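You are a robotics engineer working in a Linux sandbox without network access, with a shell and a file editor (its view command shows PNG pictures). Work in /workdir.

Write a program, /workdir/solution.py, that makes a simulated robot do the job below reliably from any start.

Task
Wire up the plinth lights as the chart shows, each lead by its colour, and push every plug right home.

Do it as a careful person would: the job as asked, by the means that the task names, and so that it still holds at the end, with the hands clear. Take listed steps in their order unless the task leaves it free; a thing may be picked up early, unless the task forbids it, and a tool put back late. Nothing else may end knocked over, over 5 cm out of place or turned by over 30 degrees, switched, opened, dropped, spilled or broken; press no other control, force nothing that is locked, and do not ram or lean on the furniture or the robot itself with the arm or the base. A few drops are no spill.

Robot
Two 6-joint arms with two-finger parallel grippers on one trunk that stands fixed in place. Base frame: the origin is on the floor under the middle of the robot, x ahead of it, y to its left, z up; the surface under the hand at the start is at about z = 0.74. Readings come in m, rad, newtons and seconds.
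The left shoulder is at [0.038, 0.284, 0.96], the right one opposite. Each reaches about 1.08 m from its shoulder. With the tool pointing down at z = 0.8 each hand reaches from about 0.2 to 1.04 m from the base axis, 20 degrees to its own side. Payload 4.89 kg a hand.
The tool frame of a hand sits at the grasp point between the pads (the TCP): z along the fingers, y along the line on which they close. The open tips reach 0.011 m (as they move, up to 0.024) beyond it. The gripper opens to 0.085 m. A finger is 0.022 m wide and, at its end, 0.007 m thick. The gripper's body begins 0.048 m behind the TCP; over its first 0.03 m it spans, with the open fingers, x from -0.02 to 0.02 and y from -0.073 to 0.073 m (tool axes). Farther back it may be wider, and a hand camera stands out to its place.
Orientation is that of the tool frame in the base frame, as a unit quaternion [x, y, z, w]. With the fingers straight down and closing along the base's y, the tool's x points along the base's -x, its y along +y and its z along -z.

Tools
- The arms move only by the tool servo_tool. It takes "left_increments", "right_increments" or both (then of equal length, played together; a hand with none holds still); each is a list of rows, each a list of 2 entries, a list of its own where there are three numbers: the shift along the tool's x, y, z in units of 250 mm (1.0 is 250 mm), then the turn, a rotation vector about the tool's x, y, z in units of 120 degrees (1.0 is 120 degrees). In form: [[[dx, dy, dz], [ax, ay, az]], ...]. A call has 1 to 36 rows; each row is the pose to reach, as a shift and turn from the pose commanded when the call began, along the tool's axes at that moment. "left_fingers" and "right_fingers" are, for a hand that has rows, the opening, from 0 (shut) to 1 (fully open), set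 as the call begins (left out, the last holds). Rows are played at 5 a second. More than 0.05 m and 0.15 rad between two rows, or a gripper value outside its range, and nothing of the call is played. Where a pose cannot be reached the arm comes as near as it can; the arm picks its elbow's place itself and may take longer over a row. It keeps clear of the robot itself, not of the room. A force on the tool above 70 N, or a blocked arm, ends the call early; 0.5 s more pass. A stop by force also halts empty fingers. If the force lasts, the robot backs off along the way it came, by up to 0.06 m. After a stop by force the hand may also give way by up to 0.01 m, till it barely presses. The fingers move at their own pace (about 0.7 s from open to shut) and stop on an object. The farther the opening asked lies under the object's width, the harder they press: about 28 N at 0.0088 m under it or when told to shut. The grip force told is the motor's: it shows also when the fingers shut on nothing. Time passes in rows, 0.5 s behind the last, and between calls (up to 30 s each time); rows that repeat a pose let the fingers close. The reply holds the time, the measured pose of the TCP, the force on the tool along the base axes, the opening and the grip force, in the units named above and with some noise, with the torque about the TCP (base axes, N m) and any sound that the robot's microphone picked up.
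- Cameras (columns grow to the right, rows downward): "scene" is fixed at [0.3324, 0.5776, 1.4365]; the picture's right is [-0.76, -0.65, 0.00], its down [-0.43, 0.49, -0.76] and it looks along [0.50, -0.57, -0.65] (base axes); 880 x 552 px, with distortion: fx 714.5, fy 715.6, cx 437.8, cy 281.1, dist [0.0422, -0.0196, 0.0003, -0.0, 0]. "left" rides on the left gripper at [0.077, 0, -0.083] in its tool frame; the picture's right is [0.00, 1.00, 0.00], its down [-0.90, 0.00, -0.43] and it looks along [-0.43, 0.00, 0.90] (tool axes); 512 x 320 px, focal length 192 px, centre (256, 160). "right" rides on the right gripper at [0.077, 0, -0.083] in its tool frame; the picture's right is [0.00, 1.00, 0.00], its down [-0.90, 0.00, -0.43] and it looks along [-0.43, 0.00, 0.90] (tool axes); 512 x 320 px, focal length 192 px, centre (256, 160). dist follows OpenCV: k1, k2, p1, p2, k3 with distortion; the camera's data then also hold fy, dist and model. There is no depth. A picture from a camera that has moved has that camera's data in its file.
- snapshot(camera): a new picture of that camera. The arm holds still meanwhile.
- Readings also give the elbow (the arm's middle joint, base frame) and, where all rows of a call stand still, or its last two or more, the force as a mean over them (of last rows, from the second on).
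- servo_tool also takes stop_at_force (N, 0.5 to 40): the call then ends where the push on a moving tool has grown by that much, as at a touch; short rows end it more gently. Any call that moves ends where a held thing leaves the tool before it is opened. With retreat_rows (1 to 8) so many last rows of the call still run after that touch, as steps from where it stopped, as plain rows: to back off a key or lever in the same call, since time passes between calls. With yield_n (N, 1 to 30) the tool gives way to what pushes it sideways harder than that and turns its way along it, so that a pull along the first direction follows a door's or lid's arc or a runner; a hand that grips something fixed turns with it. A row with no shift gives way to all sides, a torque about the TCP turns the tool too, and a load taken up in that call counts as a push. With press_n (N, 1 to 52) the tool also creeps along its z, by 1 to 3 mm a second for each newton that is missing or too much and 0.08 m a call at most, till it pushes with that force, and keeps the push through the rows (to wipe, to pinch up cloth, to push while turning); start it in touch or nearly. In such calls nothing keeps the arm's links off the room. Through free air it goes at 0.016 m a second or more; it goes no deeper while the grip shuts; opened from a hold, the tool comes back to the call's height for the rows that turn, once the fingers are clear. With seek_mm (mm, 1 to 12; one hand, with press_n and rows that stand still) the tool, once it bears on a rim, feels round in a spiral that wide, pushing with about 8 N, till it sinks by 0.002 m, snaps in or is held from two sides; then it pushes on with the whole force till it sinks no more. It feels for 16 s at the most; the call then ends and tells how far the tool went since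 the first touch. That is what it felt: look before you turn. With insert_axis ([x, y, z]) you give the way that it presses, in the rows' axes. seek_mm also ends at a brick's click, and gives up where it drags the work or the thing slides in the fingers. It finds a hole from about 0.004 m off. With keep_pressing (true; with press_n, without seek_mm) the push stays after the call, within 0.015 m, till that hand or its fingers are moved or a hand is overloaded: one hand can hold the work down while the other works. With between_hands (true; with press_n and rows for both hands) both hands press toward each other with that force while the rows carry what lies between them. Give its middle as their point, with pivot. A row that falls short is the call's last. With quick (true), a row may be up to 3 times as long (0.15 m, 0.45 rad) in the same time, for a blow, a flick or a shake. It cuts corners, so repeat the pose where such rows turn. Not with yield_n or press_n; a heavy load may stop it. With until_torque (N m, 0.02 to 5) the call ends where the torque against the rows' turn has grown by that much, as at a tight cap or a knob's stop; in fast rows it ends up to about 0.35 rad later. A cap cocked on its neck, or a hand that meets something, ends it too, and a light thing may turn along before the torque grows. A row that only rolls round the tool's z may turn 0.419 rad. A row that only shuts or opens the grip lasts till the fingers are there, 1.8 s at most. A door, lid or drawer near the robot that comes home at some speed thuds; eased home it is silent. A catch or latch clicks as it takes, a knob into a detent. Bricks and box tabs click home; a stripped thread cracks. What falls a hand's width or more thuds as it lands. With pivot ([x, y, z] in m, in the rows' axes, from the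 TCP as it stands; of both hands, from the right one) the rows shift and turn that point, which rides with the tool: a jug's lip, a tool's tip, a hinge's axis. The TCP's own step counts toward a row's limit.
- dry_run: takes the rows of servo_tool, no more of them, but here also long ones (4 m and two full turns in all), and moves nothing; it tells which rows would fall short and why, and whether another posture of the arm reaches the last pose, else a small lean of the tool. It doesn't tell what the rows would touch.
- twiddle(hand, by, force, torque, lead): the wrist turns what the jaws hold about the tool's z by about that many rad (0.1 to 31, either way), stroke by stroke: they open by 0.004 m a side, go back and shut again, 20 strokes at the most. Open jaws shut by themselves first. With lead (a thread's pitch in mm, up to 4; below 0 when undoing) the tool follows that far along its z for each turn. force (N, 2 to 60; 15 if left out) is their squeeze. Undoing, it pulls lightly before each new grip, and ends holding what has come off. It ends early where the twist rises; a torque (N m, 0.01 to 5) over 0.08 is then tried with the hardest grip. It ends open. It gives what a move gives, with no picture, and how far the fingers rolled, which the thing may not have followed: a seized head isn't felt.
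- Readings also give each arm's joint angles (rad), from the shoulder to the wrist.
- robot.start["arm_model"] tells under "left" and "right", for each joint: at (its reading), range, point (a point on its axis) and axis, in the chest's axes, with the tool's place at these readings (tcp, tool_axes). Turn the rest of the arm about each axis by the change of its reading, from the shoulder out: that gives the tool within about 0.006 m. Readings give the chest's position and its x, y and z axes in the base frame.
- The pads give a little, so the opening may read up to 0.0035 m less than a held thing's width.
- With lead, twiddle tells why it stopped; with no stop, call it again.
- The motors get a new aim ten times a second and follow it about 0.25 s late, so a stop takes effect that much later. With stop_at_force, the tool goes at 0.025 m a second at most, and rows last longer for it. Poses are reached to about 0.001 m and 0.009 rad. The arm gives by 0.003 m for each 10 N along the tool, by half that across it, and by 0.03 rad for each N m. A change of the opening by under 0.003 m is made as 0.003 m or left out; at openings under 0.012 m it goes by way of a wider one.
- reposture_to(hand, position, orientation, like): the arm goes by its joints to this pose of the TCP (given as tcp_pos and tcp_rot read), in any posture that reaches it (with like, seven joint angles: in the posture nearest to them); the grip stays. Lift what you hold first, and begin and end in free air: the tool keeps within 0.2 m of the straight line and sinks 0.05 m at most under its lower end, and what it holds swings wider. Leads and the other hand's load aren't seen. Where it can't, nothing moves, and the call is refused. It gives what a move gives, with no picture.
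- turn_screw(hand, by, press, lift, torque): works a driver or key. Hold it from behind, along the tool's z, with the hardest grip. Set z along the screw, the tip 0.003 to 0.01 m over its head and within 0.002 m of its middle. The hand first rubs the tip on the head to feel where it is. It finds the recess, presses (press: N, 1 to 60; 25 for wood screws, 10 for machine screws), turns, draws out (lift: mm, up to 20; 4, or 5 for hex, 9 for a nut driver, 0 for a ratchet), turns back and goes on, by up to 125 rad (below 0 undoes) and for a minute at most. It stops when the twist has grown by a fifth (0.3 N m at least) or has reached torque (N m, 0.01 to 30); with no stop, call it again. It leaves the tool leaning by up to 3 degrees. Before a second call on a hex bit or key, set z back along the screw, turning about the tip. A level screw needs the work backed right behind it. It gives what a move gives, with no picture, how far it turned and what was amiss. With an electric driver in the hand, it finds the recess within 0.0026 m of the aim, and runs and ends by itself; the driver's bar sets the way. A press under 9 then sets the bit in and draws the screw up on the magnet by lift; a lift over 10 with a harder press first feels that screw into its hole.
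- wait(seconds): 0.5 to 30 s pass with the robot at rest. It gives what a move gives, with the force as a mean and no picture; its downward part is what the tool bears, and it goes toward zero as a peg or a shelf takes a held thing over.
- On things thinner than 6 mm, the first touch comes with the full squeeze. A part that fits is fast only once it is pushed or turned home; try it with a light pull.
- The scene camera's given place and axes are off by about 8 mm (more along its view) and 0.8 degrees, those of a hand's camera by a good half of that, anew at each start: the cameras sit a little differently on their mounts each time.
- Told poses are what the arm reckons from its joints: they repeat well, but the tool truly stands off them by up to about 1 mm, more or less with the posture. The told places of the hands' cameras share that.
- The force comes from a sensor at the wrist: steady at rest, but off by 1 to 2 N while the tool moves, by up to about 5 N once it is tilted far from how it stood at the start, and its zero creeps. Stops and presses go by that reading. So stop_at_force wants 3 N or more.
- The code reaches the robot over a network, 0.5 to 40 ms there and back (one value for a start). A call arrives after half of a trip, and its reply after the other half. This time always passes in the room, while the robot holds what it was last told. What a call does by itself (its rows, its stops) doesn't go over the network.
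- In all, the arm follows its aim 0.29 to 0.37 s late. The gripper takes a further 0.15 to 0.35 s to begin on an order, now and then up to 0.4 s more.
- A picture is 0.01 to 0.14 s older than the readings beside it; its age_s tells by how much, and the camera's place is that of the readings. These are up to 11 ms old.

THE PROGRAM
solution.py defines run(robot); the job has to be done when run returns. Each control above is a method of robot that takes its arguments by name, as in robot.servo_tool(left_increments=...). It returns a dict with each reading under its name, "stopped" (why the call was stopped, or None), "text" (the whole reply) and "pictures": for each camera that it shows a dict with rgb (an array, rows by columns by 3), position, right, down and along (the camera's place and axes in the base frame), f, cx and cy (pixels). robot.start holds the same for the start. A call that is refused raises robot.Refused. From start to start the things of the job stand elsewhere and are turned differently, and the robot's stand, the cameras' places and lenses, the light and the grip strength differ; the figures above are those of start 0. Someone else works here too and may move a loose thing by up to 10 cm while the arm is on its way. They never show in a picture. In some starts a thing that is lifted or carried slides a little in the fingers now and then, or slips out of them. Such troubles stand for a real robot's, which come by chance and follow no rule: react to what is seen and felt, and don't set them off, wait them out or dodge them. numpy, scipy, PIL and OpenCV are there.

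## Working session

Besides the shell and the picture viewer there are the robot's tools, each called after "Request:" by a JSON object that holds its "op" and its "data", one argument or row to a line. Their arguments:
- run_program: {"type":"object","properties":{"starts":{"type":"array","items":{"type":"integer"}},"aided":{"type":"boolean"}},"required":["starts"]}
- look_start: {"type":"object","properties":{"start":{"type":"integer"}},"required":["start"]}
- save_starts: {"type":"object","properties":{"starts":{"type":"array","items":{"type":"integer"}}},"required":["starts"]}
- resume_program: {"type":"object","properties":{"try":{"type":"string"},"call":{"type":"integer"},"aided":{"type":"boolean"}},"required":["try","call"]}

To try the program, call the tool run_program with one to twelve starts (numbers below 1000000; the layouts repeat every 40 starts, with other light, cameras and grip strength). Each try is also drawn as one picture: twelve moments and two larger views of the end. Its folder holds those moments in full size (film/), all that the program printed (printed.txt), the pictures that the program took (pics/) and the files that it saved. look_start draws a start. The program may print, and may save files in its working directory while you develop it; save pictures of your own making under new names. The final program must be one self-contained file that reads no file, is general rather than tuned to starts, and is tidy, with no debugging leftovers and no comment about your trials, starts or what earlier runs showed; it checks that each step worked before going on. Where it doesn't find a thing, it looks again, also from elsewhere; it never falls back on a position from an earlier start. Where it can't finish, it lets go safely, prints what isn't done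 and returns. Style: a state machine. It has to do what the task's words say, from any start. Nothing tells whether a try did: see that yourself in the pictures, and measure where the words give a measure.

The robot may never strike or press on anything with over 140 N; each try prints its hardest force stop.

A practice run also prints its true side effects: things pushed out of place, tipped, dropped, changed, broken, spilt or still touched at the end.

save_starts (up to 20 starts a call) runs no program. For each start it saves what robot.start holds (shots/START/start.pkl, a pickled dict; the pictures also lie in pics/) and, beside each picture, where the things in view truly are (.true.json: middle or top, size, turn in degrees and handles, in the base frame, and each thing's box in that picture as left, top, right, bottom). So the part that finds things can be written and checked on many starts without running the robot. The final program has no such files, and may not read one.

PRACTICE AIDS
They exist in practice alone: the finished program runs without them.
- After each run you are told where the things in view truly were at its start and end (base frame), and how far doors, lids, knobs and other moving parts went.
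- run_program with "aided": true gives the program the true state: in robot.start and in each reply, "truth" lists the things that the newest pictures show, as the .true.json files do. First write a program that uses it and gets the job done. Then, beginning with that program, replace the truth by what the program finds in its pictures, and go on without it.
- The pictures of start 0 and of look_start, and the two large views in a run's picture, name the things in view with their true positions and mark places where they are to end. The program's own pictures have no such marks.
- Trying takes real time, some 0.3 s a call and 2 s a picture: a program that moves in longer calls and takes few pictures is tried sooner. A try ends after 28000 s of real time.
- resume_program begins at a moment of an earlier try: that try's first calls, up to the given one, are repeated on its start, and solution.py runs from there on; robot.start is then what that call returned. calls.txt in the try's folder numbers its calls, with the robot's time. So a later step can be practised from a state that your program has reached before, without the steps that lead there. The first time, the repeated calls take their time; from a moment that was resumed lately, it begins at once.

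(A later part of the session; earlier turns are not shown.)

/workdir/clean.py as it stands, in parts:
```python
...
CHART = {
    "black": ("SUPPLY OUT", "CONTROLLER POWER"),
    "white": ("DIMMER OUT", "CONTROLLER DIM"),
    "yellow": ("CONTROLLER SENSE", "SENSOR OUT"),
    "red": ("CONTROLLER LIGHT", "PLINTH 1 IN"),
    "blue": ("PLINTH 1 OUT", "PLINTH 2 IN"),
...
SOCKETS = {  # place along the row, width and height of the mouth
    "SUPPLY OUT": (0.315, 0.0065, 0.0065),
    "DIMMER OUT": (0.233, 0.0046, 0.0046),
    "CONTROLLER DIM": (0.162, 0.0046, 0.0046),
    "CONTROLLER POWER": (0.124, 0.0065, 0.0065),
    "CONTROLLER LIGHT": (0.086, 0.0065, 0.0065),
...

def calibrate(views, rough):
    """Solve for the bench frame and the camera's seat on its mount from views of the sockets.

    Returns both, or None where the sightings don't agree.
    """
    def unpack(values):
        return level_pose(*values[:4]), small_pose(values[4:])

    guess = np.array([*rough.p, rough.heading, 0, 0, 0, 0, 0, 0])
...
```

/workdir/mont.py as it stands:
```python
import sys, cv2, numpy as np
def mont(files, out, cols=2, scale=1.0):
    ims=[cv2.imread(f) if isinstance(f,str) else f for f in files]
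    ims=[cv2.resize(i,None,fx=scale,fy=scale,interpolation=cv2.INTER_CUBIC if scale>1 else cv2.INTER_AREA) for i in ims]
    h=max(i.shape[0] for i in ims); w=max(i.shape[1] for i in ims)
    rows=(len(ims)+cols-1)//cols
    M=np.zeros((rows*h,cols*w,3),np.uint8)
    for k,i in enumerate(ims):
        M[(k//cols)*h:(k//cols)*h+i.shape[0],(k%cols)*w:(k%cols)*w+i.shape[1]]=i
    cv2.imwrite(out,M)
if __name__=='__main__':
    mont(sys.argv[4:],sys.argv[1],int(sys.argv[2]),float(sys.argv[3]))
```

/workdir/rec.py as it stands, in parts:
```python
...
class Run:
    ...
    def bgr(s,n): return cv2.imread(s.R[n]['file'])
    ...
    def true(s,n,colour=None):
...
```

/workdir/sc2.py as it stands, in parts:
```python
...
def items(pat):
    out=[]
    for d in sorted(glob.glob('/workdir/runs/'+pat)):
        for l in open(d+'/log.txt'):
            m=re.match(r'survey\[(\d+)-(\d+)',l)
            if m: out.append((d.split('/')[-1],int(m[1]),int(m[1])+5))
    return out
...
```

View /workdir/v/a.png

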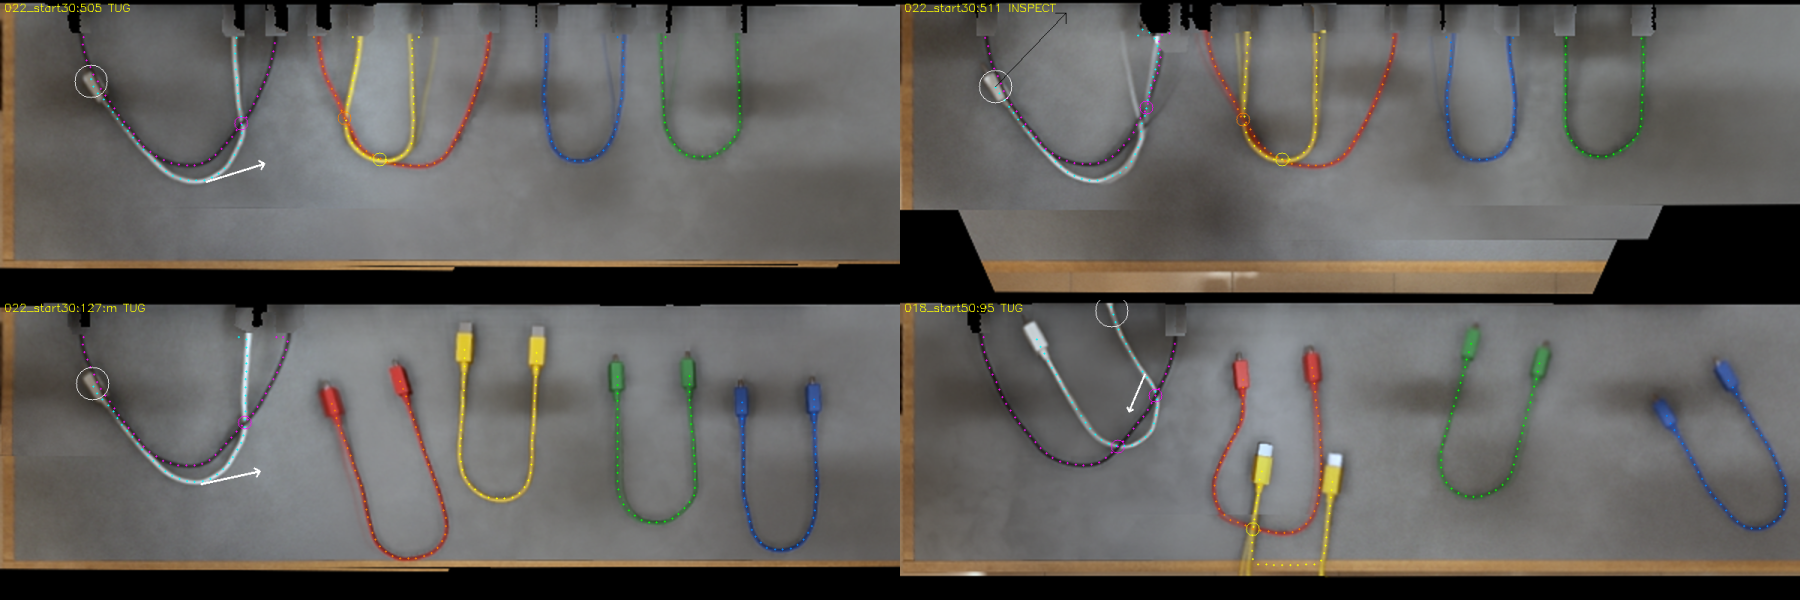

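```bash
cd /workdir && python3 - <<'E'
from rec import *
ims=[]
for s in range(30,40):
    d=f'runs/022_start{s}'; f=glob.glob(d+'/pics/000_scene.png') or glob.glob(d+'/film/*')
    if s==30: print(sorted(x.split('/')[-1] for x in glob.glob(d+'/film/*'))[:20], f[:1])
    r=Run(f'022_start{s}')
    im=cv2.imread(f[0]); ims.append(im)
print([i.shape for i in ims][:2])
mont([i[0:260,330:880] for i in ims],'v/a.png',4,0.85)
E
```

```text
['00_0s.png', '01_39s.png', '02_70s.png', '03_109s.png', '04_161s.png', '05_234s.png', '06_293s.png', '07_410s.png', '08_568s.png', '09_746s.png', '10_828s.png', '11_945s.png'] ['runs/022_start30/pics/000_scene.png']
[(552, 880, 3), (552, 880, 3)]
```

View /workdir/v/a.png

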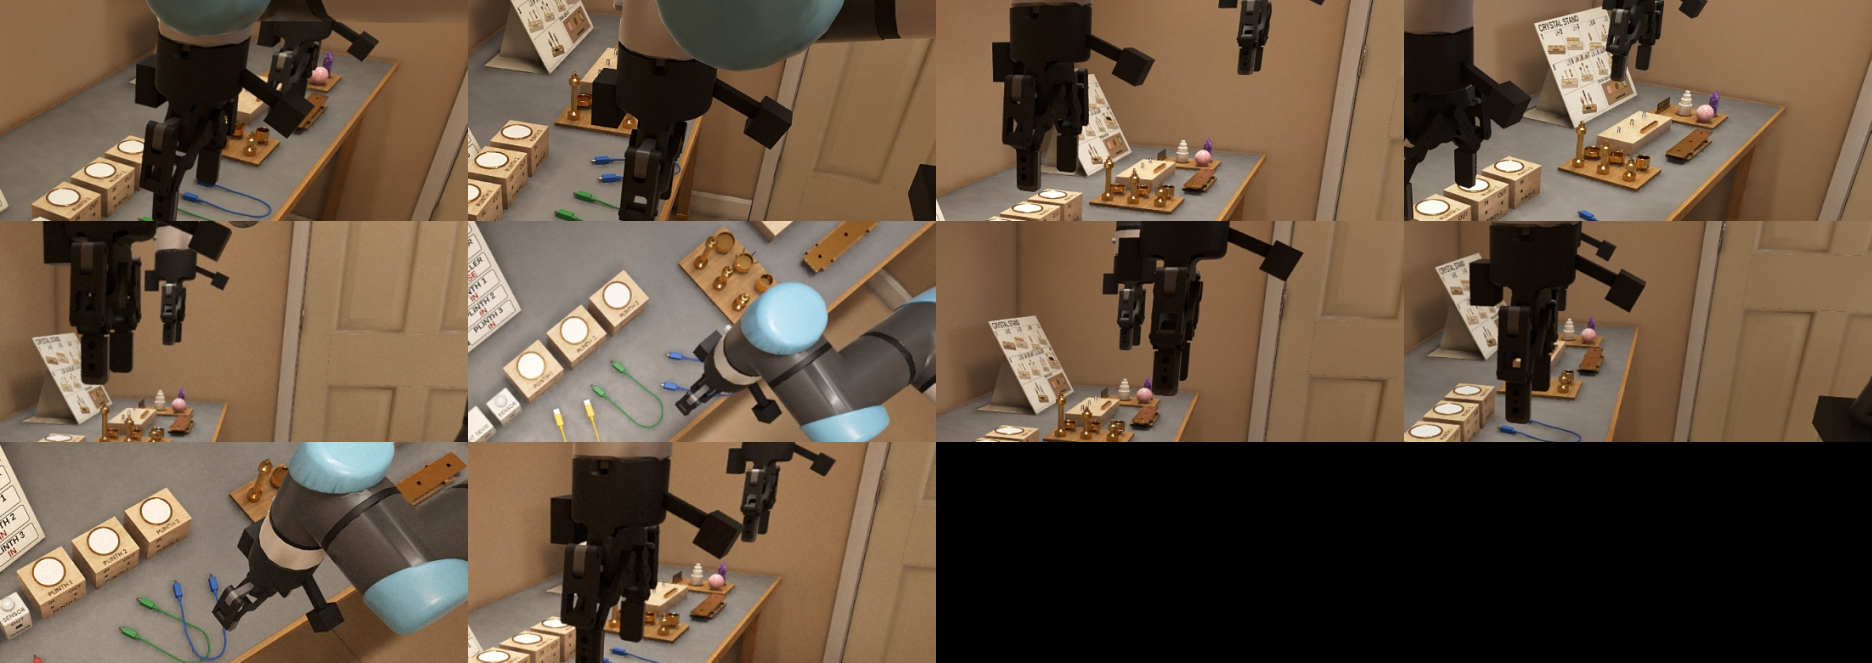

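```bash
cd /workdir && python3 - <<'E'
from rec import *
ims=[]
for s in range(30,40):
    r=Run(f'022_start{s}'); ns=[n for n in sorted(r.R) if r.R[n]['state']=='calibrate' and r.R[n]['cam']=='left']
    im=r.bgr(ns[2])[::-1,::-1]; im=np.clip(im*min(2,200/np.percentile(im,97)),0,255).astype(np.uint8).copy()
    im=cv2.resize(im[40:210,40:340],None,fx=1.5,fy=1.5,interpolation=cv2.INTER_CUBIC); cv2.putText(im,str(s),(5,20),0,0.6,(0,255,255),1); ims.append(im)
mont(ims,'v/a.png',4,1)
E
```

```text
(no output)
```

View /workdir/v/a.png

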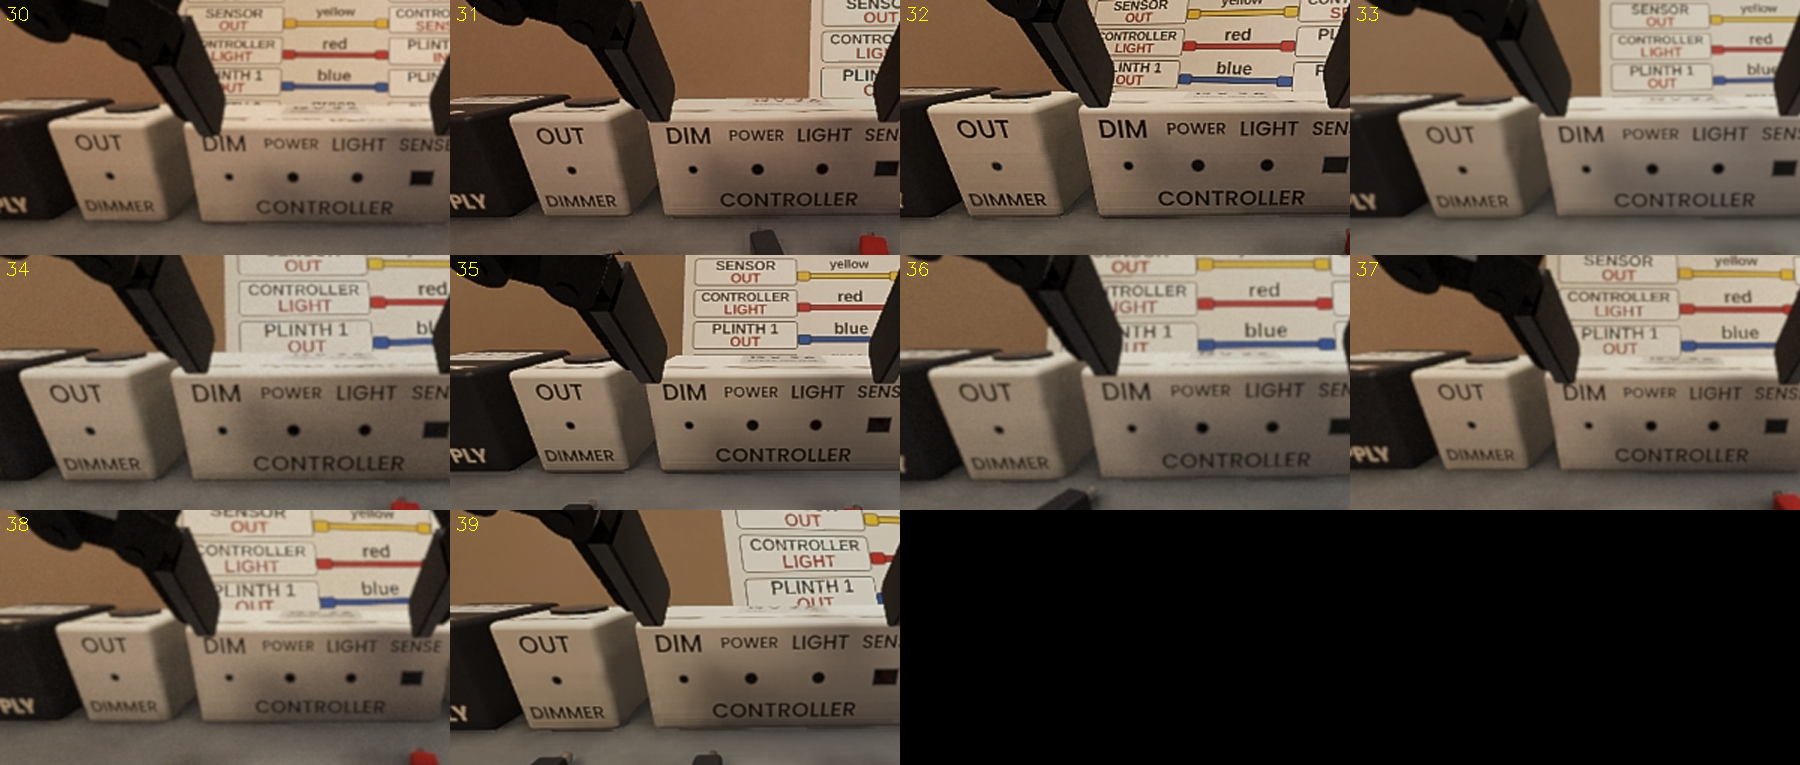

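Request:
{"op": "run_program", "data": {
  "starts": [70,80,81,82,83,84,85,86,87,88,89,91],
  "aided": true
}}

```text
start 70: the program ran to its end; ended at 946 s after 542 calls; force stops 0; side effects: none; picture: runs/023_start70/film.png
truly, at the start (base frame, m): black lead middle [0.695, 0.177, 0.743]; black plug middle [0.796, 0.229, 0.746], turned -81.0 degrees; black plug middle [0.807, 0.158, 0.746], turned -81.0 degrees; white lead middle [0.721, 0.323, 0.743]; white plug middle [0.817, 0.356, 0.746], turned -92.0 degrees; white plug middle [0.815, 0.284, 0.746], turned -92.0 degrees; yellow lead middle [0.762, -0.047, 0.743]; yellow plug middle [0.858, -0.015, 0.746], turned -93.0 degrees; yellow plug middle [0.855, -0.087, 0.746], turned -93.0 degrees; red lead middle [0.711, 0.053, 0.743]; red plug middle [0.803, 0.118, 0.746], turned -73.0 degrees; red plug middle [0.824, 0.049, 0.746], turned -73.0 degrees; blue lead middle [0.712, -0.332, 0.743]; blue plug middle [0.803, -0.292, 0.746], turned -88.0 degrees; blue plug middle [0.807, -0.364, 0.746], turned -87.0 degrees; green lead middle [0.737, -0.207, 0.743]
truly, at the end (base frame, m): black lead middle [0.795, 0.27, 0.757]; black plug middle [0.892, 0.365, 0.774], turned -90.0 degrees; black plug middle [0.892, 0.174, 0.774], turned -90.0 degrees; white lead middle [0.802, 0.245, 0.757]; white plug middle [0.894, 0.283, 0.774], turned -90.0 degrees; white plug middle [0.894, 0.212, 0.774], turned -90.0 degrees; yellow lead middle [0.801, 0.067, 0.759]; yellow plug middle [0.894, 0.098, 0.774], turned -90.0 degrees; yellow plug middle [0.894, 0.029, 0.774], turned -90.0 degrees; red lead middle [0.794, 0.045, 0.757]; red plug middle [0.892, 0.136, 0.774], turned -90.0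 degrees; red plug middle [0.892, -0.044, 0.774], turned -90.0 degrees; blue lead middle [0.801, -0.131, 0.758]; blue plug middle [0.892, -0.096, 0.774], turned -90.0 degrees; blue plug middle [0.892, -0.166, 0.774], turned -90.0 degrees; green lead middle [0.801, -0.253, 0.758]

start 80: the program ran to its end; ended at 845 s after 468 calls; force stops 0; side effects: none; picture: runs/023_start80/film.png
truly, at the start (base frame, m): black lead middle [0.629, 0.1, 0.744]; black plug middle [0.745, 0.123, 0.746], turned -98.0 degrees; black plug middle [0.72, 0.023, 0.747], turned -112.0 degrees; white lead middle [0.707, 0.292, 0.743]; white plug middle [0.783, 0.36, 0.746], turned -69.0 degrees; white plug middle [0.809, 0.293, 0.746], turned -69.0 degrees; yellow lead middle [0.711, -0.127, 0.743]; yellow plug middle [0.805, -0.104, 0.746], turned -91.0 degrees; yellow plug middle [0.804, -0.176, 0.746], turned -91.0 degrees; red lead middle [0.699, 0.027, 0.743]; red plug middle [0.801, 0.066, 0.746], turned -95.0 degrees; red plug middle [0.809, -0.009, 0.746], turned -89.0 degrees; blue lead middle [0.679, -0.354, 0.743]; blue plug middle [0.778, -0.344, 0.746], turned -106.0 degrees; blue plug middle [0.758, -0.414, 0.746], turned -106.0 degrees; green lead middle [0.618, -0.166, 0.743]
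truly, at the end (base frame, m): black lead middle [0.745, 0.22, 0.757]; black plug middle [0.842, 0.315, 0.774], turned -90.0 degrees; black plug middle [0.842, 0.124, 0.774], turned -90.0 degrees; white lead middle [0.752, 0.198, 0.758]; white plug middle [0.844, 0.233, 0.774], turned -90.0 degrees; white plug middle [0.844, 0.162, 0.774], turned -90.0 degrees; yellow lead middle [0.752, 0.025, 0.76]; yellow plug middle [0.844, 0.048, 0.774], turned -90.0 degrees; yellow plug middle [0.844, -0.021, 0.774], turned -90.0 degrees; red lead middle [0.744, -0.003, 0.756]; red plug middle [0.842, 0.086, 0.774], turned -90.0 degrees; red plug middle [0.842, -0.094, 0.774], turned -90.0 degrees; blue lead middle [0.757, -0.205, 0.762]; blue plug middle [0.842, -0.146, 0.774], turned -90.0 degrees; blue plug middle [0.842, -0.216, 0.774], turned -90.0 degrees; green lead middle [0.752, -0.295, 0.758]

start 81: the program ran to its end; ended at 989 s after 542 calls; force stops 0; side effects: none; picture: runs/023_start81/film.png
truly, at the start (base frame, m): black lead middle [0.696, 0.201, 0.743]; black plug middle [0.802, 0.24, 0.746], turned -89.0 degrees; black plug middle [0.804, 0.168, 0.746], turned -89.0 degrees; white lead middle [0.66, 0.343, 0.743]; white plug middle [0.761, 0.356, 0.746], turned -104.0 degrees; white plug middle [0.744, 0.286, 0.746], turned -104.0 degrees; yellow lead middle [0.676, -0.043, 0.743]; yellow plug middle [0.771, -0.008, 0.746], turned -91.0 degrees; yellow plug middle [0.77, -0.08, 0.746], turned -91.0 degrees; red lead middle [0.689, 0.075, 0.743]; red plug middle [0.798, 0.104, 0.746], turned -93.0 degrees; red plug middle [0.794, 0.033, 0.746], turned -93.0 degrees; blue lead middle [0.659, -0.248, 0.743]; blue plug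 middle [0.753, -0.251, 0.746], turned -114.0 degrees; blue plug middle [0.74, -0.308, 0.746], turned -113.0 degrees; green lead middle [0.722, -0.174, 0.743]
truly, at the end (base frame, m): black lead middle [0.796, 0.263, 0.758]; black plug middle [0.892, 0.365, 0.774], turned -89.0 degrees; black plug middle [0.892, 0.174, 0.774], turned -90.0 degrees; white lead middle [0.804, 0.263, 0.761]; white plug middle [0.894, 0.283, 0.774], turned -90.0 degrees; white plug middle [0.894, 0.212, 0.774], turned -90.0 degrees; yellow lead middle [0.801, 0.063, 0.76]; yellow plug middle [0.894, 0.098, 0.774], turned -90.0 degrees; yellow plug middle [0.894, 0.029, 0.774], turned -90.0 degrees; red lead middle [0.794, 0.04, 0.756]; red plug middle [0.892, 0.136, 0.774], turned -90.0 degrees; red plug middle [0.892, -0.044, 0.774], turned -90.0 degrees; blue lead middle [0.807, -0.155, 0.763]; blue plug middle [0.892, -0.096, 0.774], turned -90.0 degrees; blue plug middle [0.892, -0.166, 0.774], turned -90.0 degrees; green lead middle [0.802, -0.244, 0.759]

start 82: the program ran to its end; ended at 976 s after 543 calls; force stops 0; side effects: none; picture: runs/023_start82/film.png
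truly, at the start (base frame, m): black lead middle [0.672, 0.107, 0.744]; black plug middle [0.768, 0.181, 0.746], turned -64.0 degrees; black plug middle [0.778, 0.097, 0.746], turned -71.0 degrees; white lead middle [0.693, 0.35, 0.743]; white plug middle [0.793, 0.365, 0.746], turned -102.0 degrees; white plug middle [0.778, 0.294, 0.746], turned -102.0 degrees; yellow lead middle [0.647, -0.161, 0.743]; yellow plug middle [0.718, -0.086, 0.746], turned -64.0 degrees; yellow plug middle [0.747, -0.152, 0.747], turned -65.0 degrees; red lead middle [0.647, 0.019, 0.743]; red plug middle [0.732, 0.1, 0.746], turned -66.0 degrees; red plug middle [0.758, 0.022, 0.746], turned -67.0 degrees; blue lead middle [0.645, -0.321, 0.743]; blue plug middle [0.742, -0.345, 0.746], turned -125.0 degrees; blue plug middle [0.701, -0.404, 0.746], turned -125.0 degrees; green lead middle [0.665, -0.192, 0.744]
truly, at the end (base frame, m): black lead middle [0.745, 0.219, 0.757]; black plug middle [0.842, 0.124, 0.775], turned -90.0 degrees; white lead middle [0.751, 0.197, 0.76]; white plug middle [0.844, 0.233, 0.774], turned -90.0 degrees; white plug middle [0.844, 0.162, 0.774], turned -90.0 degrees; yellow lead middle [0.751, 0.013, 0.759]; yellow plug middle [0.844, 0.048, 0.774], turned -90.0 degrees; yellow plug middle [0.844, -0.021, 0.774], turned -90.0 degrees; red lead middle [0.744, -0.004, 0.756]; red plug middle [0.842, 0.086, 0.774], turned -90.0 degrees; red plug middle [0.842, -0.094, 0.774], turned -90.0 degrees; blue lead middle [0.751, -0.181, 0.758]; blue plug middle [0.842, -0.146, 0.774], turned -90.0 degrees; blue plug middle [0.842, -0.216, 0.774], turned -90.0 degrees; green lead middle [0.751, -0.302, 0.758]; green plug middle [0.842, -0.268, 0.774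], turned -90.0 degrees

start 83: the program ran to its end; ended at 885 s after 498 calls; force stops 0; side effects: none; picture: runs/023_start83/film.png
truly, at the start (base frame, m): black lead middle [0.696, 0.145, 0.743]; black plug middle [0.799, 0.191, 0.746], turned -84.0 degrees; black plug middle [0.806, 0.119, 0.746], turned -84.0 degrees; white lead middle [0.635, 0.243, 0.743]; white plug middle [0.711, 0.31, 0.746], turned -69.0 degrees; white plug middle [0.736, 0.243, 0.746], turned -69.0 degrees; yellow lead middle [0.698, -0.094, 0.743]; yellow plug middle [0.796, -0.052, 0.746], turned -102.0 degrees; yellow plug middle [0.78, -0.122, 0.746], turned -102.0 degrees; red lead middle [0.691, 0.049, 0.743]; red plug middle [0.802, 0.07, 0.746], turned -98.0 degrees; red plug middle [0.792, -0.001, 0.746], turned -98.0 degrees; blue lead middle [0.603, -0.267, 0.743]; blue plug middle [0.693, -0.226, 0.746], turned -87.0 degrees; blue plug middle [0.698, -0.298, 0.746], turned -87.0 degrees; green lead middle [0.609, -0.119, 0.743]
truly, at the end (base frame, m): black lead middle [0.745, 0.22, 0.757]; black plug middle [0.842, 0.315, 0.774], turned -89.0 degrees; black plug middle [0.842, 0.124, 0.774], turned -90.0 degrees; white lead middle [0.751, 0.195, 0.76]; white plug middle [0.844, 0.233, 0.774], turned -90.0 degrees; white plug middle [0.844, 0.162, 0.774], turned -90.0 degrees; yellow lead middle [0.756, -0.006, 0.759]; yellow plug middle [0.844, 0.048, 0.774], turned -90.0 degrees; yellow plug middle [0.844, -0.021, 0.774], turned -90.0 degrees; red lead middle [0.744, 0.0, 0.756]; red plug middle [0.842, 0.086, 0.774], turned -90.0 degrees; red plug middle [0.842, -0.094, 0.774], turned -90.0 degrees; blue lead middle [0.752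, -0.172, 0.758]; blue plug middle [0.842, -0.146, 0.774], turned -90.0 degrees; blue plug middle [0.842, -0.216, 0.774], turned -90.0 degrees; green lead middle [0.752, -0.303, 0.758]

start 84: the program ran to its end; ended at 875 s after 491 calls; force stops 0; side effects: none; picture: runs/023_start84/film.png
truly, at the start (base frame, m): black lead middle [0.731, 0.221, 0.743]; black plug middle [0.836, 0.272, 0.746], turned -95.0 degrees; black plug middle [0.829, 0.2, 0.746], turned -95.0 degrees; white lead middle [0.643, 0.237, 0.743]; white plug middle [0.738, 0.273, 0.746], turned -90.0 degrees; white plug middle [0.738, 0.201, 0.747], turned -90.0 degrees; yellow lead middle [0.731, -0.068, 0.743]; yellow plug middle [0.816, -0.013, 0.746], turned -78.0 degrees; yellow plug middle [0.831, -0.083, 0.746], turned -78.0 degrees; red lead middle [0.716, 0.116, 0.743]; red plug middle [0.826, 0.144, 0.746], turned -94.0 degrees; red plug middle [0.82, 0.072, 0.746], turned -94.0 degrees; blue lead middle [0.656, -0.209, 0.743]; blue plug middle [0.744, -0.164, 0.746], turned -84.0 degrees; blue plug middle [0.752, -0.235, 0.746], turned -84.0 degrees; green lead middle [0.757, -0.158, 0.743]
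truly, at the end (base frame, m): black lead middle [0.799, 0.254, 0.756]; black plug middle [0.892, 0.365, 0.774], turned -89.0 degrees; black plug middle [0.892, 0.174, 0.774], turned -90.0 degrees; white lead middle [0.802, 0.256, 0.757]; white plug middle [0.894, 0.283, 0.774], turned -90.0 degrees; white plug middle [0.894, 0.212, 0.774], turned -90.0 degrees; yellow lead middle [0.801, 0.067, 0.76]; yellow plug middle [0.894, 0.098, 0.774], turned -90.0 degrees; yellow plug middle [0.894, 0.029, 0.774], turned -90.0 degrees; red lead middle [0.794, 0.044, 0.757]; red plug middle [0.892, 0.136, 0.774], turned -89.0 degrees; red plug middle [0.892, -0.044, 0.774], turned -90.0 degrees; blue lead middle [0.801, -0.131, 0.758]; blue plug middle [0.892, -0.096, 0.774], turned -90.0 degrees; blue plug middle [0.892, -0.166, 0.774], turned -90.0 degrees; green lead middle [0.802, -0.252, 0.758]

start 85: the program ran to its end; ended at 875 s after 509 calls; force stops 0; side effects: none; picture: runs/023_start85/film.png
truly, at the start (base frame, m): black lead middle [0.751, 0.208, 0.743]; black plug middle [0.863, 0.22, 0.746], turned -103.0 degrees; black plug middle [0.847, 0.15, 0.746], turned -103.0 degrees; white lead middle [0.767, 0.3, 0.743]; white plug middle [0.864, 0.33, 0.746], turned -94.0 degrees; white plug middle [0.859, 0.258, 0.746], turned -94.0 degrees; yellow lead middle [0.646, -0.005, 0.745]; yellow plug middle [0.741, 0.02, 0.746], turned -94.0 degrees; yellow plug middle [0.74, -0.04, 0.746], turned -93.0 degrees; red lead middle [0.704, 0.008, 0.743]; red plug middle [0.799, 0.075, 0.746], turned -76.0 degrees; red plug middle [0.813, 0.004, 0.746], turned -70.0 degrees; blue lead middle [0.686, -0.285, 0.744]; blue plug middle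 [0.775, -0.241, 0.747], turned -84.0 degrees; blue plug middle [0.782, -0.312, 0.746], turned -85.0 degrees; green lead middle [0.763, -0.227, 0.743]
truly, at the end (base frame, m): black lead middle [0.795, 0.22, 0.757]; black plug middle [0.892, 0.315, 0.774], turned -89.0 degrees; black plug middle [0.892, 0.124, 0.774], turned -90.0 degrees; white lead middle [0.801, 0.195, 0.76]; white plug middle [0.894, 0.233, 0.774], turned -90.0 degrees; white plug middle [0.894, 0.162, 0.774], turned -90.0 degrees; yellow lead middle [0.802, 0.001, 0.76]; yellow plug middle [0.894, 0.048, 0.774], turned -90.0 degrees; yellow plug middle [0.894, -0.021, 0.774], turned -90.0 degrees; red lead middle [0.794, 0.003, 0.758]; red plug middle [0.892, 0.086, 0.774], turned -90.0 degrees; red plug middle [0.892, -0.094, 0.774], turned -90.0 degrees; blue lead middle [0.802, -0.189, 0.759]; blue plug middle [0.892, -0.146, 0.774], turned -90.0 degrees; blue plug middle [0.892, -0.216, 0.774], turned -90.0 degrees; green lead middle [0.808, -0.277, 0.763]

start 86: the program ran to its end; ended at 1165 s after 636 calls; force stops 0; side effects: none; picture: runs/023_start86/film.png
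truly, at the start (base frame, m): black lead middle [0.635, 0.059, 0.743]; black plug middle [0.742, 0.095, 0.746], turned -90.0 degrees; black plug middle [0.742, 0.023, 0.746], turned -90.0 degrees; white lead middle [0.608, 0.144, 0.743]; white plug middle [0.691, 0.201, 0.746], turned -76.0 degrees; white plug middle [0.708, 0.131, 0.746], turned -76.0 degrees; yellow lead middle [0.703, -0.229, 0.743]; yellow plug middle [0.791, -0.189, 0.746], turned -80.0 degrees; yellow plug middle [0.804, -0.259, 0.746], turned -80.0 degrees; red lead middle [0.682, -0.042, 0.743]; red plug middle [0.794, -0.059, 0.746], turned -117.0 degrees; red plug middle [0.76, -0.123, 0.746], turned -117.0 degrees; blue lead middle [0.677, -0.496, 0.743]; blue plug middle [0.754, -0.432, 0.746], turned -71.0 degrees; blue plug middle [0.777, -0.5, 0.746], turned -71.0 degrees; green lead middle [0.617, -0.288, 0.743]
truly, at the end (base frame, m): black lead middle [0.745, 0.12, 0.757]; black plug middle [0.842, 0.215, 0.774], turned -90.0 degrees; black plug middle [0.842, 0.024, 0.774], turned -90.0 degrees; white lead middle [0.757, 0.109, 0.758]; white plug middle [0.844, 0.133, 0.774], turned -90.0 degrees; white plug middle [0.844, 0.062, 0.774], turned -90.0 degrees; yellow lead middle [0.752, -0.077, 0.758]; yellow plug middle [0.844, -0.052, 0.774], turned -90.0 degrees; yellow plug middle [0.844, -0.121, 0.774], turned -90.0 degrees; red lead middle [0.744, -0.104, 0.757]; red plug middle [0.842, -0.014, 0.774], turned -90.0 degrees; red plug middle [0.842, -0.194, 0.774], turned -90.0 degrees; blue lead middle [0.751, -0.283, 0.758]; blue plug middle [0.842, -0.246, 0.774], turned -90.0 degrees; blue plug middle [0.842, -0.316, 0.774], turned -90.0 degrees; green lead middle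 [0.753, -0.416, 0.758]

start 87: the program ran to its end; ended at 893 s after 489 calls; force stops 0; side effects: none; picture: runs/023_start87/film.png
truly, at the start (base frame, m): black lead middle [0.733, 0.126, 0.743]; black plug middle [0.825, 0.192, 0.746], turned -73.0 degrees; black plug middle [0.846, 0.123, 0.746], turned -73.0 degrees; white lead middle [0.661, 0.243, 0.743]; white plug middle [0.741, 0.306, 0.746], turned -73.0 degrees; white plug middle [0.762, 0.237, 0.746], turned -73.0 degrees; yellow lead middle [0.702, -0.075, 0.743]; yellow plug middle [0.803, -0.087, 0.746], turned -118.0 degrees; yellow plug middle [0.769, -0.151, 0.746], turned -118.0 degrees; red lead middle [0.732, 0.015, 0.743]; red plug middle [0.833, 0.065, 0.746], turned -82.0 degrees; red plug middle [0.843, -0.006, 0.746], turned -82.0 degrees; blue lead middle [0.67, -0.374, 0.743]; blue plug middle [0.763, -0.34, 0.746], turned -91.0 degrees; blue plug middle [0.762, -0.412, 0.746], turned -91.0 degrees; green lead middle [0.751, -0.23, 0.743]
truly, at the end (base frame, m): black lead middle [0.795, 0.22, 0.758]; black plug middle [0.892, 0.315, 0.774], turned -90.0 degrees; black plug middle [0.892, 0.124, 0.775], turned -90.0 degrees; white lead middle [0.801, 0.195, 0.76]; white plug middle [0.894, 0.233, 0.774], turned -90.0 degrees; white plug middle [0.894, 0.162, 0.774], turned -90.0 degrees; yellow lead middle [0.801, 0.013, 0.758]; yellow plug middle [0.894, 0.048, 0.774], turned -90.0 degrees; yellow plug middle [0.894, -0.021, 0.774], turned -90.0 degrees; red lead middle [0.794, -0.001, 0.756]; red plug middle [0.892, 0.086, 0.774], turned -90.0 degrees; red plug middle [0.892, -0.094, 0.774], turned -90.0 degrees; blue lead middle [0.801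, -0.181, 0.758]; blue plug middle [0.892, -0.146, 0.774], turned -90.0 degrees; blue plug middle [0.892, -0.216, 0.774], turned -90.0 degrees; green lead middle [0.802, -0.302, 0.758]

start 88: the program ran to its end; ended at 864 s after 488 calls; force stops 0; side effects: none; picture: runs/023_start88/film.png
truly, at the start (base frame, m): black lead middle [0.639, 0.199, 0.743]; black plug middle [0.753, 0.192, 0.746], turned -108.0 degrees; black plug middle [0.724, 0.126, 0.746], turned -115.0 degrees; white lead middle [0.702, 0.273, 0.743]; white plug middle [0.786, 0.329, 0.746], turned -77.0 degrees; white plug middle [0.804, 0.259, 0.746], turned -77.0 degrees; yellow lead middle [0.701, -0.077, 0.743]; yellow plug middle [0.801, -0.058, 0.746], turned -100.0 degrees; yellow plug middle [0.788, -0.129, 0.746], turned -100.0 degrees; red lead middle [0.672, 0.042, 0.743]; red plug middle [0.785, 0.053, 0.746], turned -103.0 degrees; red plug middle [0.768, -0.017, 0.746], turned -103.0 degrees; blue lead middle [0.674, -0.391, 0.743]; blue plug middle [0.748, -0.325, 0.746], turned -69.0 degrees; blue plug middle [0.774, -0.392, 0.746], turned -69.0 degrees; green lead middle [0.613, -0.234, 0.743]
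truly, at the end (base frame, m): black lead middle [0.746, 0.215, 0.757]; black plug middle [0.842, 0.315, 0.774], turned -90.0 degrees; black plug middle [0.842, 0.124, 0.774], turned -90.0 degrees; white lead middle [0.755, 0.218, 0.761]; white plug middle [0.844, 0.233, 0.774], turned -90.0 degrees; white plug middle [0.844, 0.162, 0.774], turned -90.0 degrees; yellow lead middle [0.751, 0.017, 0.759]; yellow plug middle [0.844, 0.048, 0.774], turned -90.0 degrees; yellow plug middle [0.844, -0.021, 0.774], turned -90.0 degrees; red lead middle [0.744, -0.005, 0.757]; red plug middle [0.842, 0.086, 0.774], turned -90.0 degrees; red plug middle [0.842, -0.094, 0.774], turned -90.0 degrees; blue lead middle [0.751, -0.182, 0.758]; blue plug middle [0.842, -0.146, 0.773], turned -90.0 degrees; blue plug middle [0.842, -0.216, 0.774], turned -90.0 degrees; green lead middle [0.753, -0.314, 0.758]

start 89: the program ran to its end; ended at 1119 s after 611 calls; force stops 0; side effects: none; picture: runs/023_start89/film.png
truly, at the start (base frame, m): black lead middle [0.741, 0.096, 0.743]; black plug middle [0.834, 0.148, 0.746], turned -82.0 degrees; black plug middle [0.858, 0.079, 0.746], turned -84.0 degrees; white lead middle [0.689, 0.332, 0.743]; white plug middle [0.775, 0.385, 0.746], turned -79.0 degrees; white plug middle [0.789, 0.314, 0.746], turned -79.0 degrees; yellow lead middle [0.678, -0.008, 0.743]; yellow plug middle [0.779, -0.018, 0.746], turned -116.0 degrees; yellow plug middle [0.747, -0.082, 0.746], turned -116.0 degrees; red lead middle [0.722, 0.096, 0.745]; red plug middle [0.849, 0.116, 0.746], turned -90.0 degrees; red plug middle [0.803, 0.039, 0.746], turned -95.0 degrees; blue lead middle [0.72, -0.378, 0.743]; blue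 plug middle [0.785, -0.303, 0.746], turned -62.0 degrees; blue plug middle [0.819, -0.366, 0.746], turned -62.0 degrees; green lead middle [0.712, -0.167, 0.743]
truly, at the end (base frame, m): black lead middle [0.795, 0.27, 0.757]; black plug middle [0.892, 0.365, 0.774], turned -90.0 degrees; black plug middle [0.892, 0.174, 0.774], turned -90.0 degrees; white lead middle [0.802, 0.248, 0.758]; white plug middle [0.894, 0.283, 0.774], turned -90.0 degrees; white plug middle [0.894, 0.212, 0.774], turned -90.0 degrees; yellow lead middle [0.801, 0.063, 0.758]; yellow plug middle [0.894, 0.098, 0.774], turned -90.0 degrees; yellow plug middle [0.894, 0.029, 0.774], turned -90.0 degrees; red lead middle [0.794, 0.046, 0.755]; red plug middle [0.892, 0.136, 0.774], turned -90.0 degrees; red plug middle [0.892, -0.044, 0.774], turned -90.0 degrees; blue lead middle [0.801, -0.135, 0.759]; blue plug middle [0.892, -0.096, 0.774], turned -90.0 degrees; blue plug middle [0.892, -0.166, 0.775], turned -90.0 degrees; green lead middle [0.805, -0.261, 0.756]

start 91: the program ran to its end; ended at 913 s after 514 calls; force stops 0; side effects: none; picture: runs/023_start91/film.png
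truly, at the start (base frame, m): black lead middle [0.672, 0.193, 0.743]; black plug middle [0.784, 0.179, 0.746], turned -116.0 degrees; black plug middle [0.753, 0.114, 0.746], turned -116.0 degrees; white lead middle [0.702, 0.278, 0.743]; white plug middle [0.788, 0.332, 0.746], turned -78.0 degrees; white plug middle [0.802, 0.262, 0.746], turned -78.0 degrees; yellow lead middle [0.688, -0.087, 0.743]; yellow plug middle [0.787, -0.065, 0.746], turned -98.0 degrees; yellow plug middle [0.777, -0.136, 0.746], turned -98.0 degrees; red lead middle [0.701, 0.001, 0.743]; red plug middle [0.804, 0.046, 0.746], turned -85.0 degrees; red plug middle [0.81, -0.026, 0.746], turned -85.0 degrees; blue lead middle [0.647, -0.295, 0.744]; blue plug middle [0.735, -0.248, 0.747], turned -83.0 degrees; blue plug middle [0.744, -0.319, 0.746], turned -83.0 degrees; green lead middle [0.719, -0.244, 0.743]
truly, at the end (base frame, m): black lead middle [0.745, 0.218, 0.757]; black plug middle [0.842, 0.124, 0.774], turned -90.0 degrees; white lead middle [0.751, 0.194, 0.76]; white plug middle [0.844, 0.233, 0.774], turned -90.0 degrees; white plug middle [0.844, 0.162, 0.774], turned -90.0 degrees; yellow lead middle [0.751, 0.017, 0.759]; yellow plug middle [0.844, 0.048, 0.774], turned -90.0 degrees; yellow plug middle [0.844, -0.021, 0.774], turned -90.0 degrees; red lead middle [0.744, -0.005, 0.757]; red plug middle [0.842, 0.086, 0.774], turned -90.0 degrees; red plug middle [0.842, -0.094, 0.774], turned -90.0 degrees; blue lead middle [0.752, -0.189, 0.758]; blue plug middle [0.842, -0.146, 0.774], turned -90.0 degrees; blue plug middle [0.842, -0.216, 0.774], turned -90.0 degrees; green lead middle [0.757, -0.278, 0.762]; green plug middle [0.842, -0.268, 0.774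], turned -90.0 degrees
```

```bash
cd /workdir && cat > fin.py <<'E'
from rec import *
# last true pose of each plug, from the aided runs' records
for d in sorted(glob.glob('runs/'+sys.argv[1])):
    r=Run(d.split('/')[-1]); last={}
    for n in sorted(r.R):
        for c,p,yaw,t in r.true(n):
            k=min(S.CHART[c],key=lambda k:abs(S.SOCKETS[k][0]-p[1]))
            if abs(S.SOCKETS[k][0]-p[1])<0.004 and p[2]>0.028 and p[0]>-0.03: last[k]=(t['centre'][0],c,n)
    face=0.906 if max(v[0] for v in last.values())>0.87 else 0.856
    gaps={k:round((face-(0.012 if c in('white','yellow') else 0.014)-x)*1000) for k,(x,c,n) in last.items()}
    print(d[5:],len(last),{k:g for k,g in gaps.items() if g},end=' | ')
E
python3 fin.py '023*'; echo; python3 odd.py '023*' | grep -v "black -> POWER.*veri regr" | grep -v "put_ |  |  \[\[0,0,2\]\]" | cut -c1-170 | head -50
```

```text
023_start70 11 {} | 023_start80 10 {} | 023_start81 10 {} | 023_start82 10 {} | 023_start83 10 {} | 023_start84 10 {} | 023_start85 10 {} | 023_start86 10 {} | 023_start87 11 {} | 023_start88 10 {} | 023_start89 10 {} | 023_start91 10 {} | 
== 023_start70 15 episodes 
  413 blue -> PLINTH 2 IN right plug [-92, -341.9] 30deg tug [-187, -344] -> [-239, -441] | surv tug | MISSING |  
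== 023_start80 12 episodes 
== 023_start81 18 episodes 
  235 yellow -> SENSE left plug [-141, -57] 0deg | surv insp gras carr |  |  [[44,15,2],[44,0,2],[0,0,2]] back 0.035 cost 3.4 
  407 yellow -> SENSE right plug [-153, -54] 0deg tug [-201, -56] -> [-241, -59] | surv tug |  |  
  496 white -> DIM left plug [-14, 162] 0deg | veri regr pres |  |  
  505 red -> LIGHT left plug [-14, 86] 0deg | veri regr pres |  |  
  523 red -> PLINTH 1 IN right plug [-14, -94] 0deg | veri regr pres |  |  
== 023_start82 16 episodes 
  114 white -> DIM left plug [-76, 293] -10deg | surv insp |  |  [[-60,0,2],[0,0,2]] back 0.095 cost 10.8 
  426 white -> DIM left plug [-76, 293] -10deg tug [-139, 306] -> [-223, 319] | surv tug |  |  
== 023_start83 14 episodes 
  418 blue -> PLINTH 2 IN right plug [-160, -299] 0deg tug [-203, -291] -> [-222, -256] | surv tug |  |  
== 023_start84 13 episodes 
== 023_start85 14 episodes 
== 023_start86 26 episodes 
  89 white -> DIM left plug [-148, 229] 10deg | surv insp |  |  [[44,0,2],[44,0,2],[0,0,2]] cost 10.4 
  364 green -> PLINTH 2 OUT right plug [-144, -170] -10deg tug [-190, -202] -> [-153, -337] | surv tug |  |  
  417 white -> DIM left plug [-148, 229] 10deg tug [-203, 216] -> [-236, 166] | surv tug |  |  
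  432 white -> DIMMER OUT left plug [-156, 247] 10deg | surv insp |  |  [[44,-8,2],[44,0,2],[0,0,2]] cost 8.6 
  485 white -> DIMMER OUT left plug [-154, 259] 60deg tug [-190, 178] -> [-239, 109] | surv tug |  |  
  502 white -> DIMMER OUT right plug [-195, 181] 80deg tug [-181, 76] -> [-141, 81] | surv tug |  |  
  554 white -> DIM left plug [-14, 162] 0deg | veri regr pres |  |  
  563 red -> LIGHT right plug [-14, 86] 0deg | veri regr pres |  |  
  581 yellow -> SENSE right plug [-14, 48] 0deg | veri regr pres |  |  
  590 red -> PLINTH 1 IN right plug [-14, -94] 0deg | veri regr pres |  |  
  599 blue -> PLINTH 1 OUT right plug [-14, -146] 0deg | veri regr pres |  |  
  608 yellow -> SENSOR OUT right plug [-14, -21] 0deg | veri regr pres |  |  
  617 black -> SUPPLY OUT left plug [-14, 315] 0deg | veri regr pres |  |  
== 023_start87 13 episodes 
== 023_start88 13 episodes 
== 023_start89 22 episodes 
  202 black -> POWER left plug [-54, 55] -50deg | surv insp |  | misfit 0.14 
  218 black -> POWER left plug [-55, 55] -50deg tug [-88, 101] -> [-159, 149] | surv tug |  |  
  270 yellow -> SENSE left plug [-130, -68] -30deg | surv insp gras carr |  |  [[0,-23,16],[0,0,16],[0,0,5]] back 0.035 cost 3.0 
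  330 blue -> PLINTH 1 OUT right plug [-121, -351] 30deg | surv insp gras |  |  [[-50,0,5],[0,0,5]] back 0.085 cost 5.4 
  387 yellow -> SENSE left plug [-133, -68] -30deg tug [-203, -29] -> [-242, 17] | surv tug |  |  
  513 blue -> PLINTH 2 IN right plug [-78, -374] -60deg tug [-151, -248] -> [-177, -111] | surv tug |  |  
  565 white -> DIM left plug [-14, 162] 0deg | veri regr pres |  |  
  574 red -> LIGHT left plug [-14, 86] 0deg | veri regr pres |  |  
  592 red -> PLINTH 1 IN right plug [-14, -94] 0deg | veri regr pres |  |  
== 023_start91 14 episodes 
```

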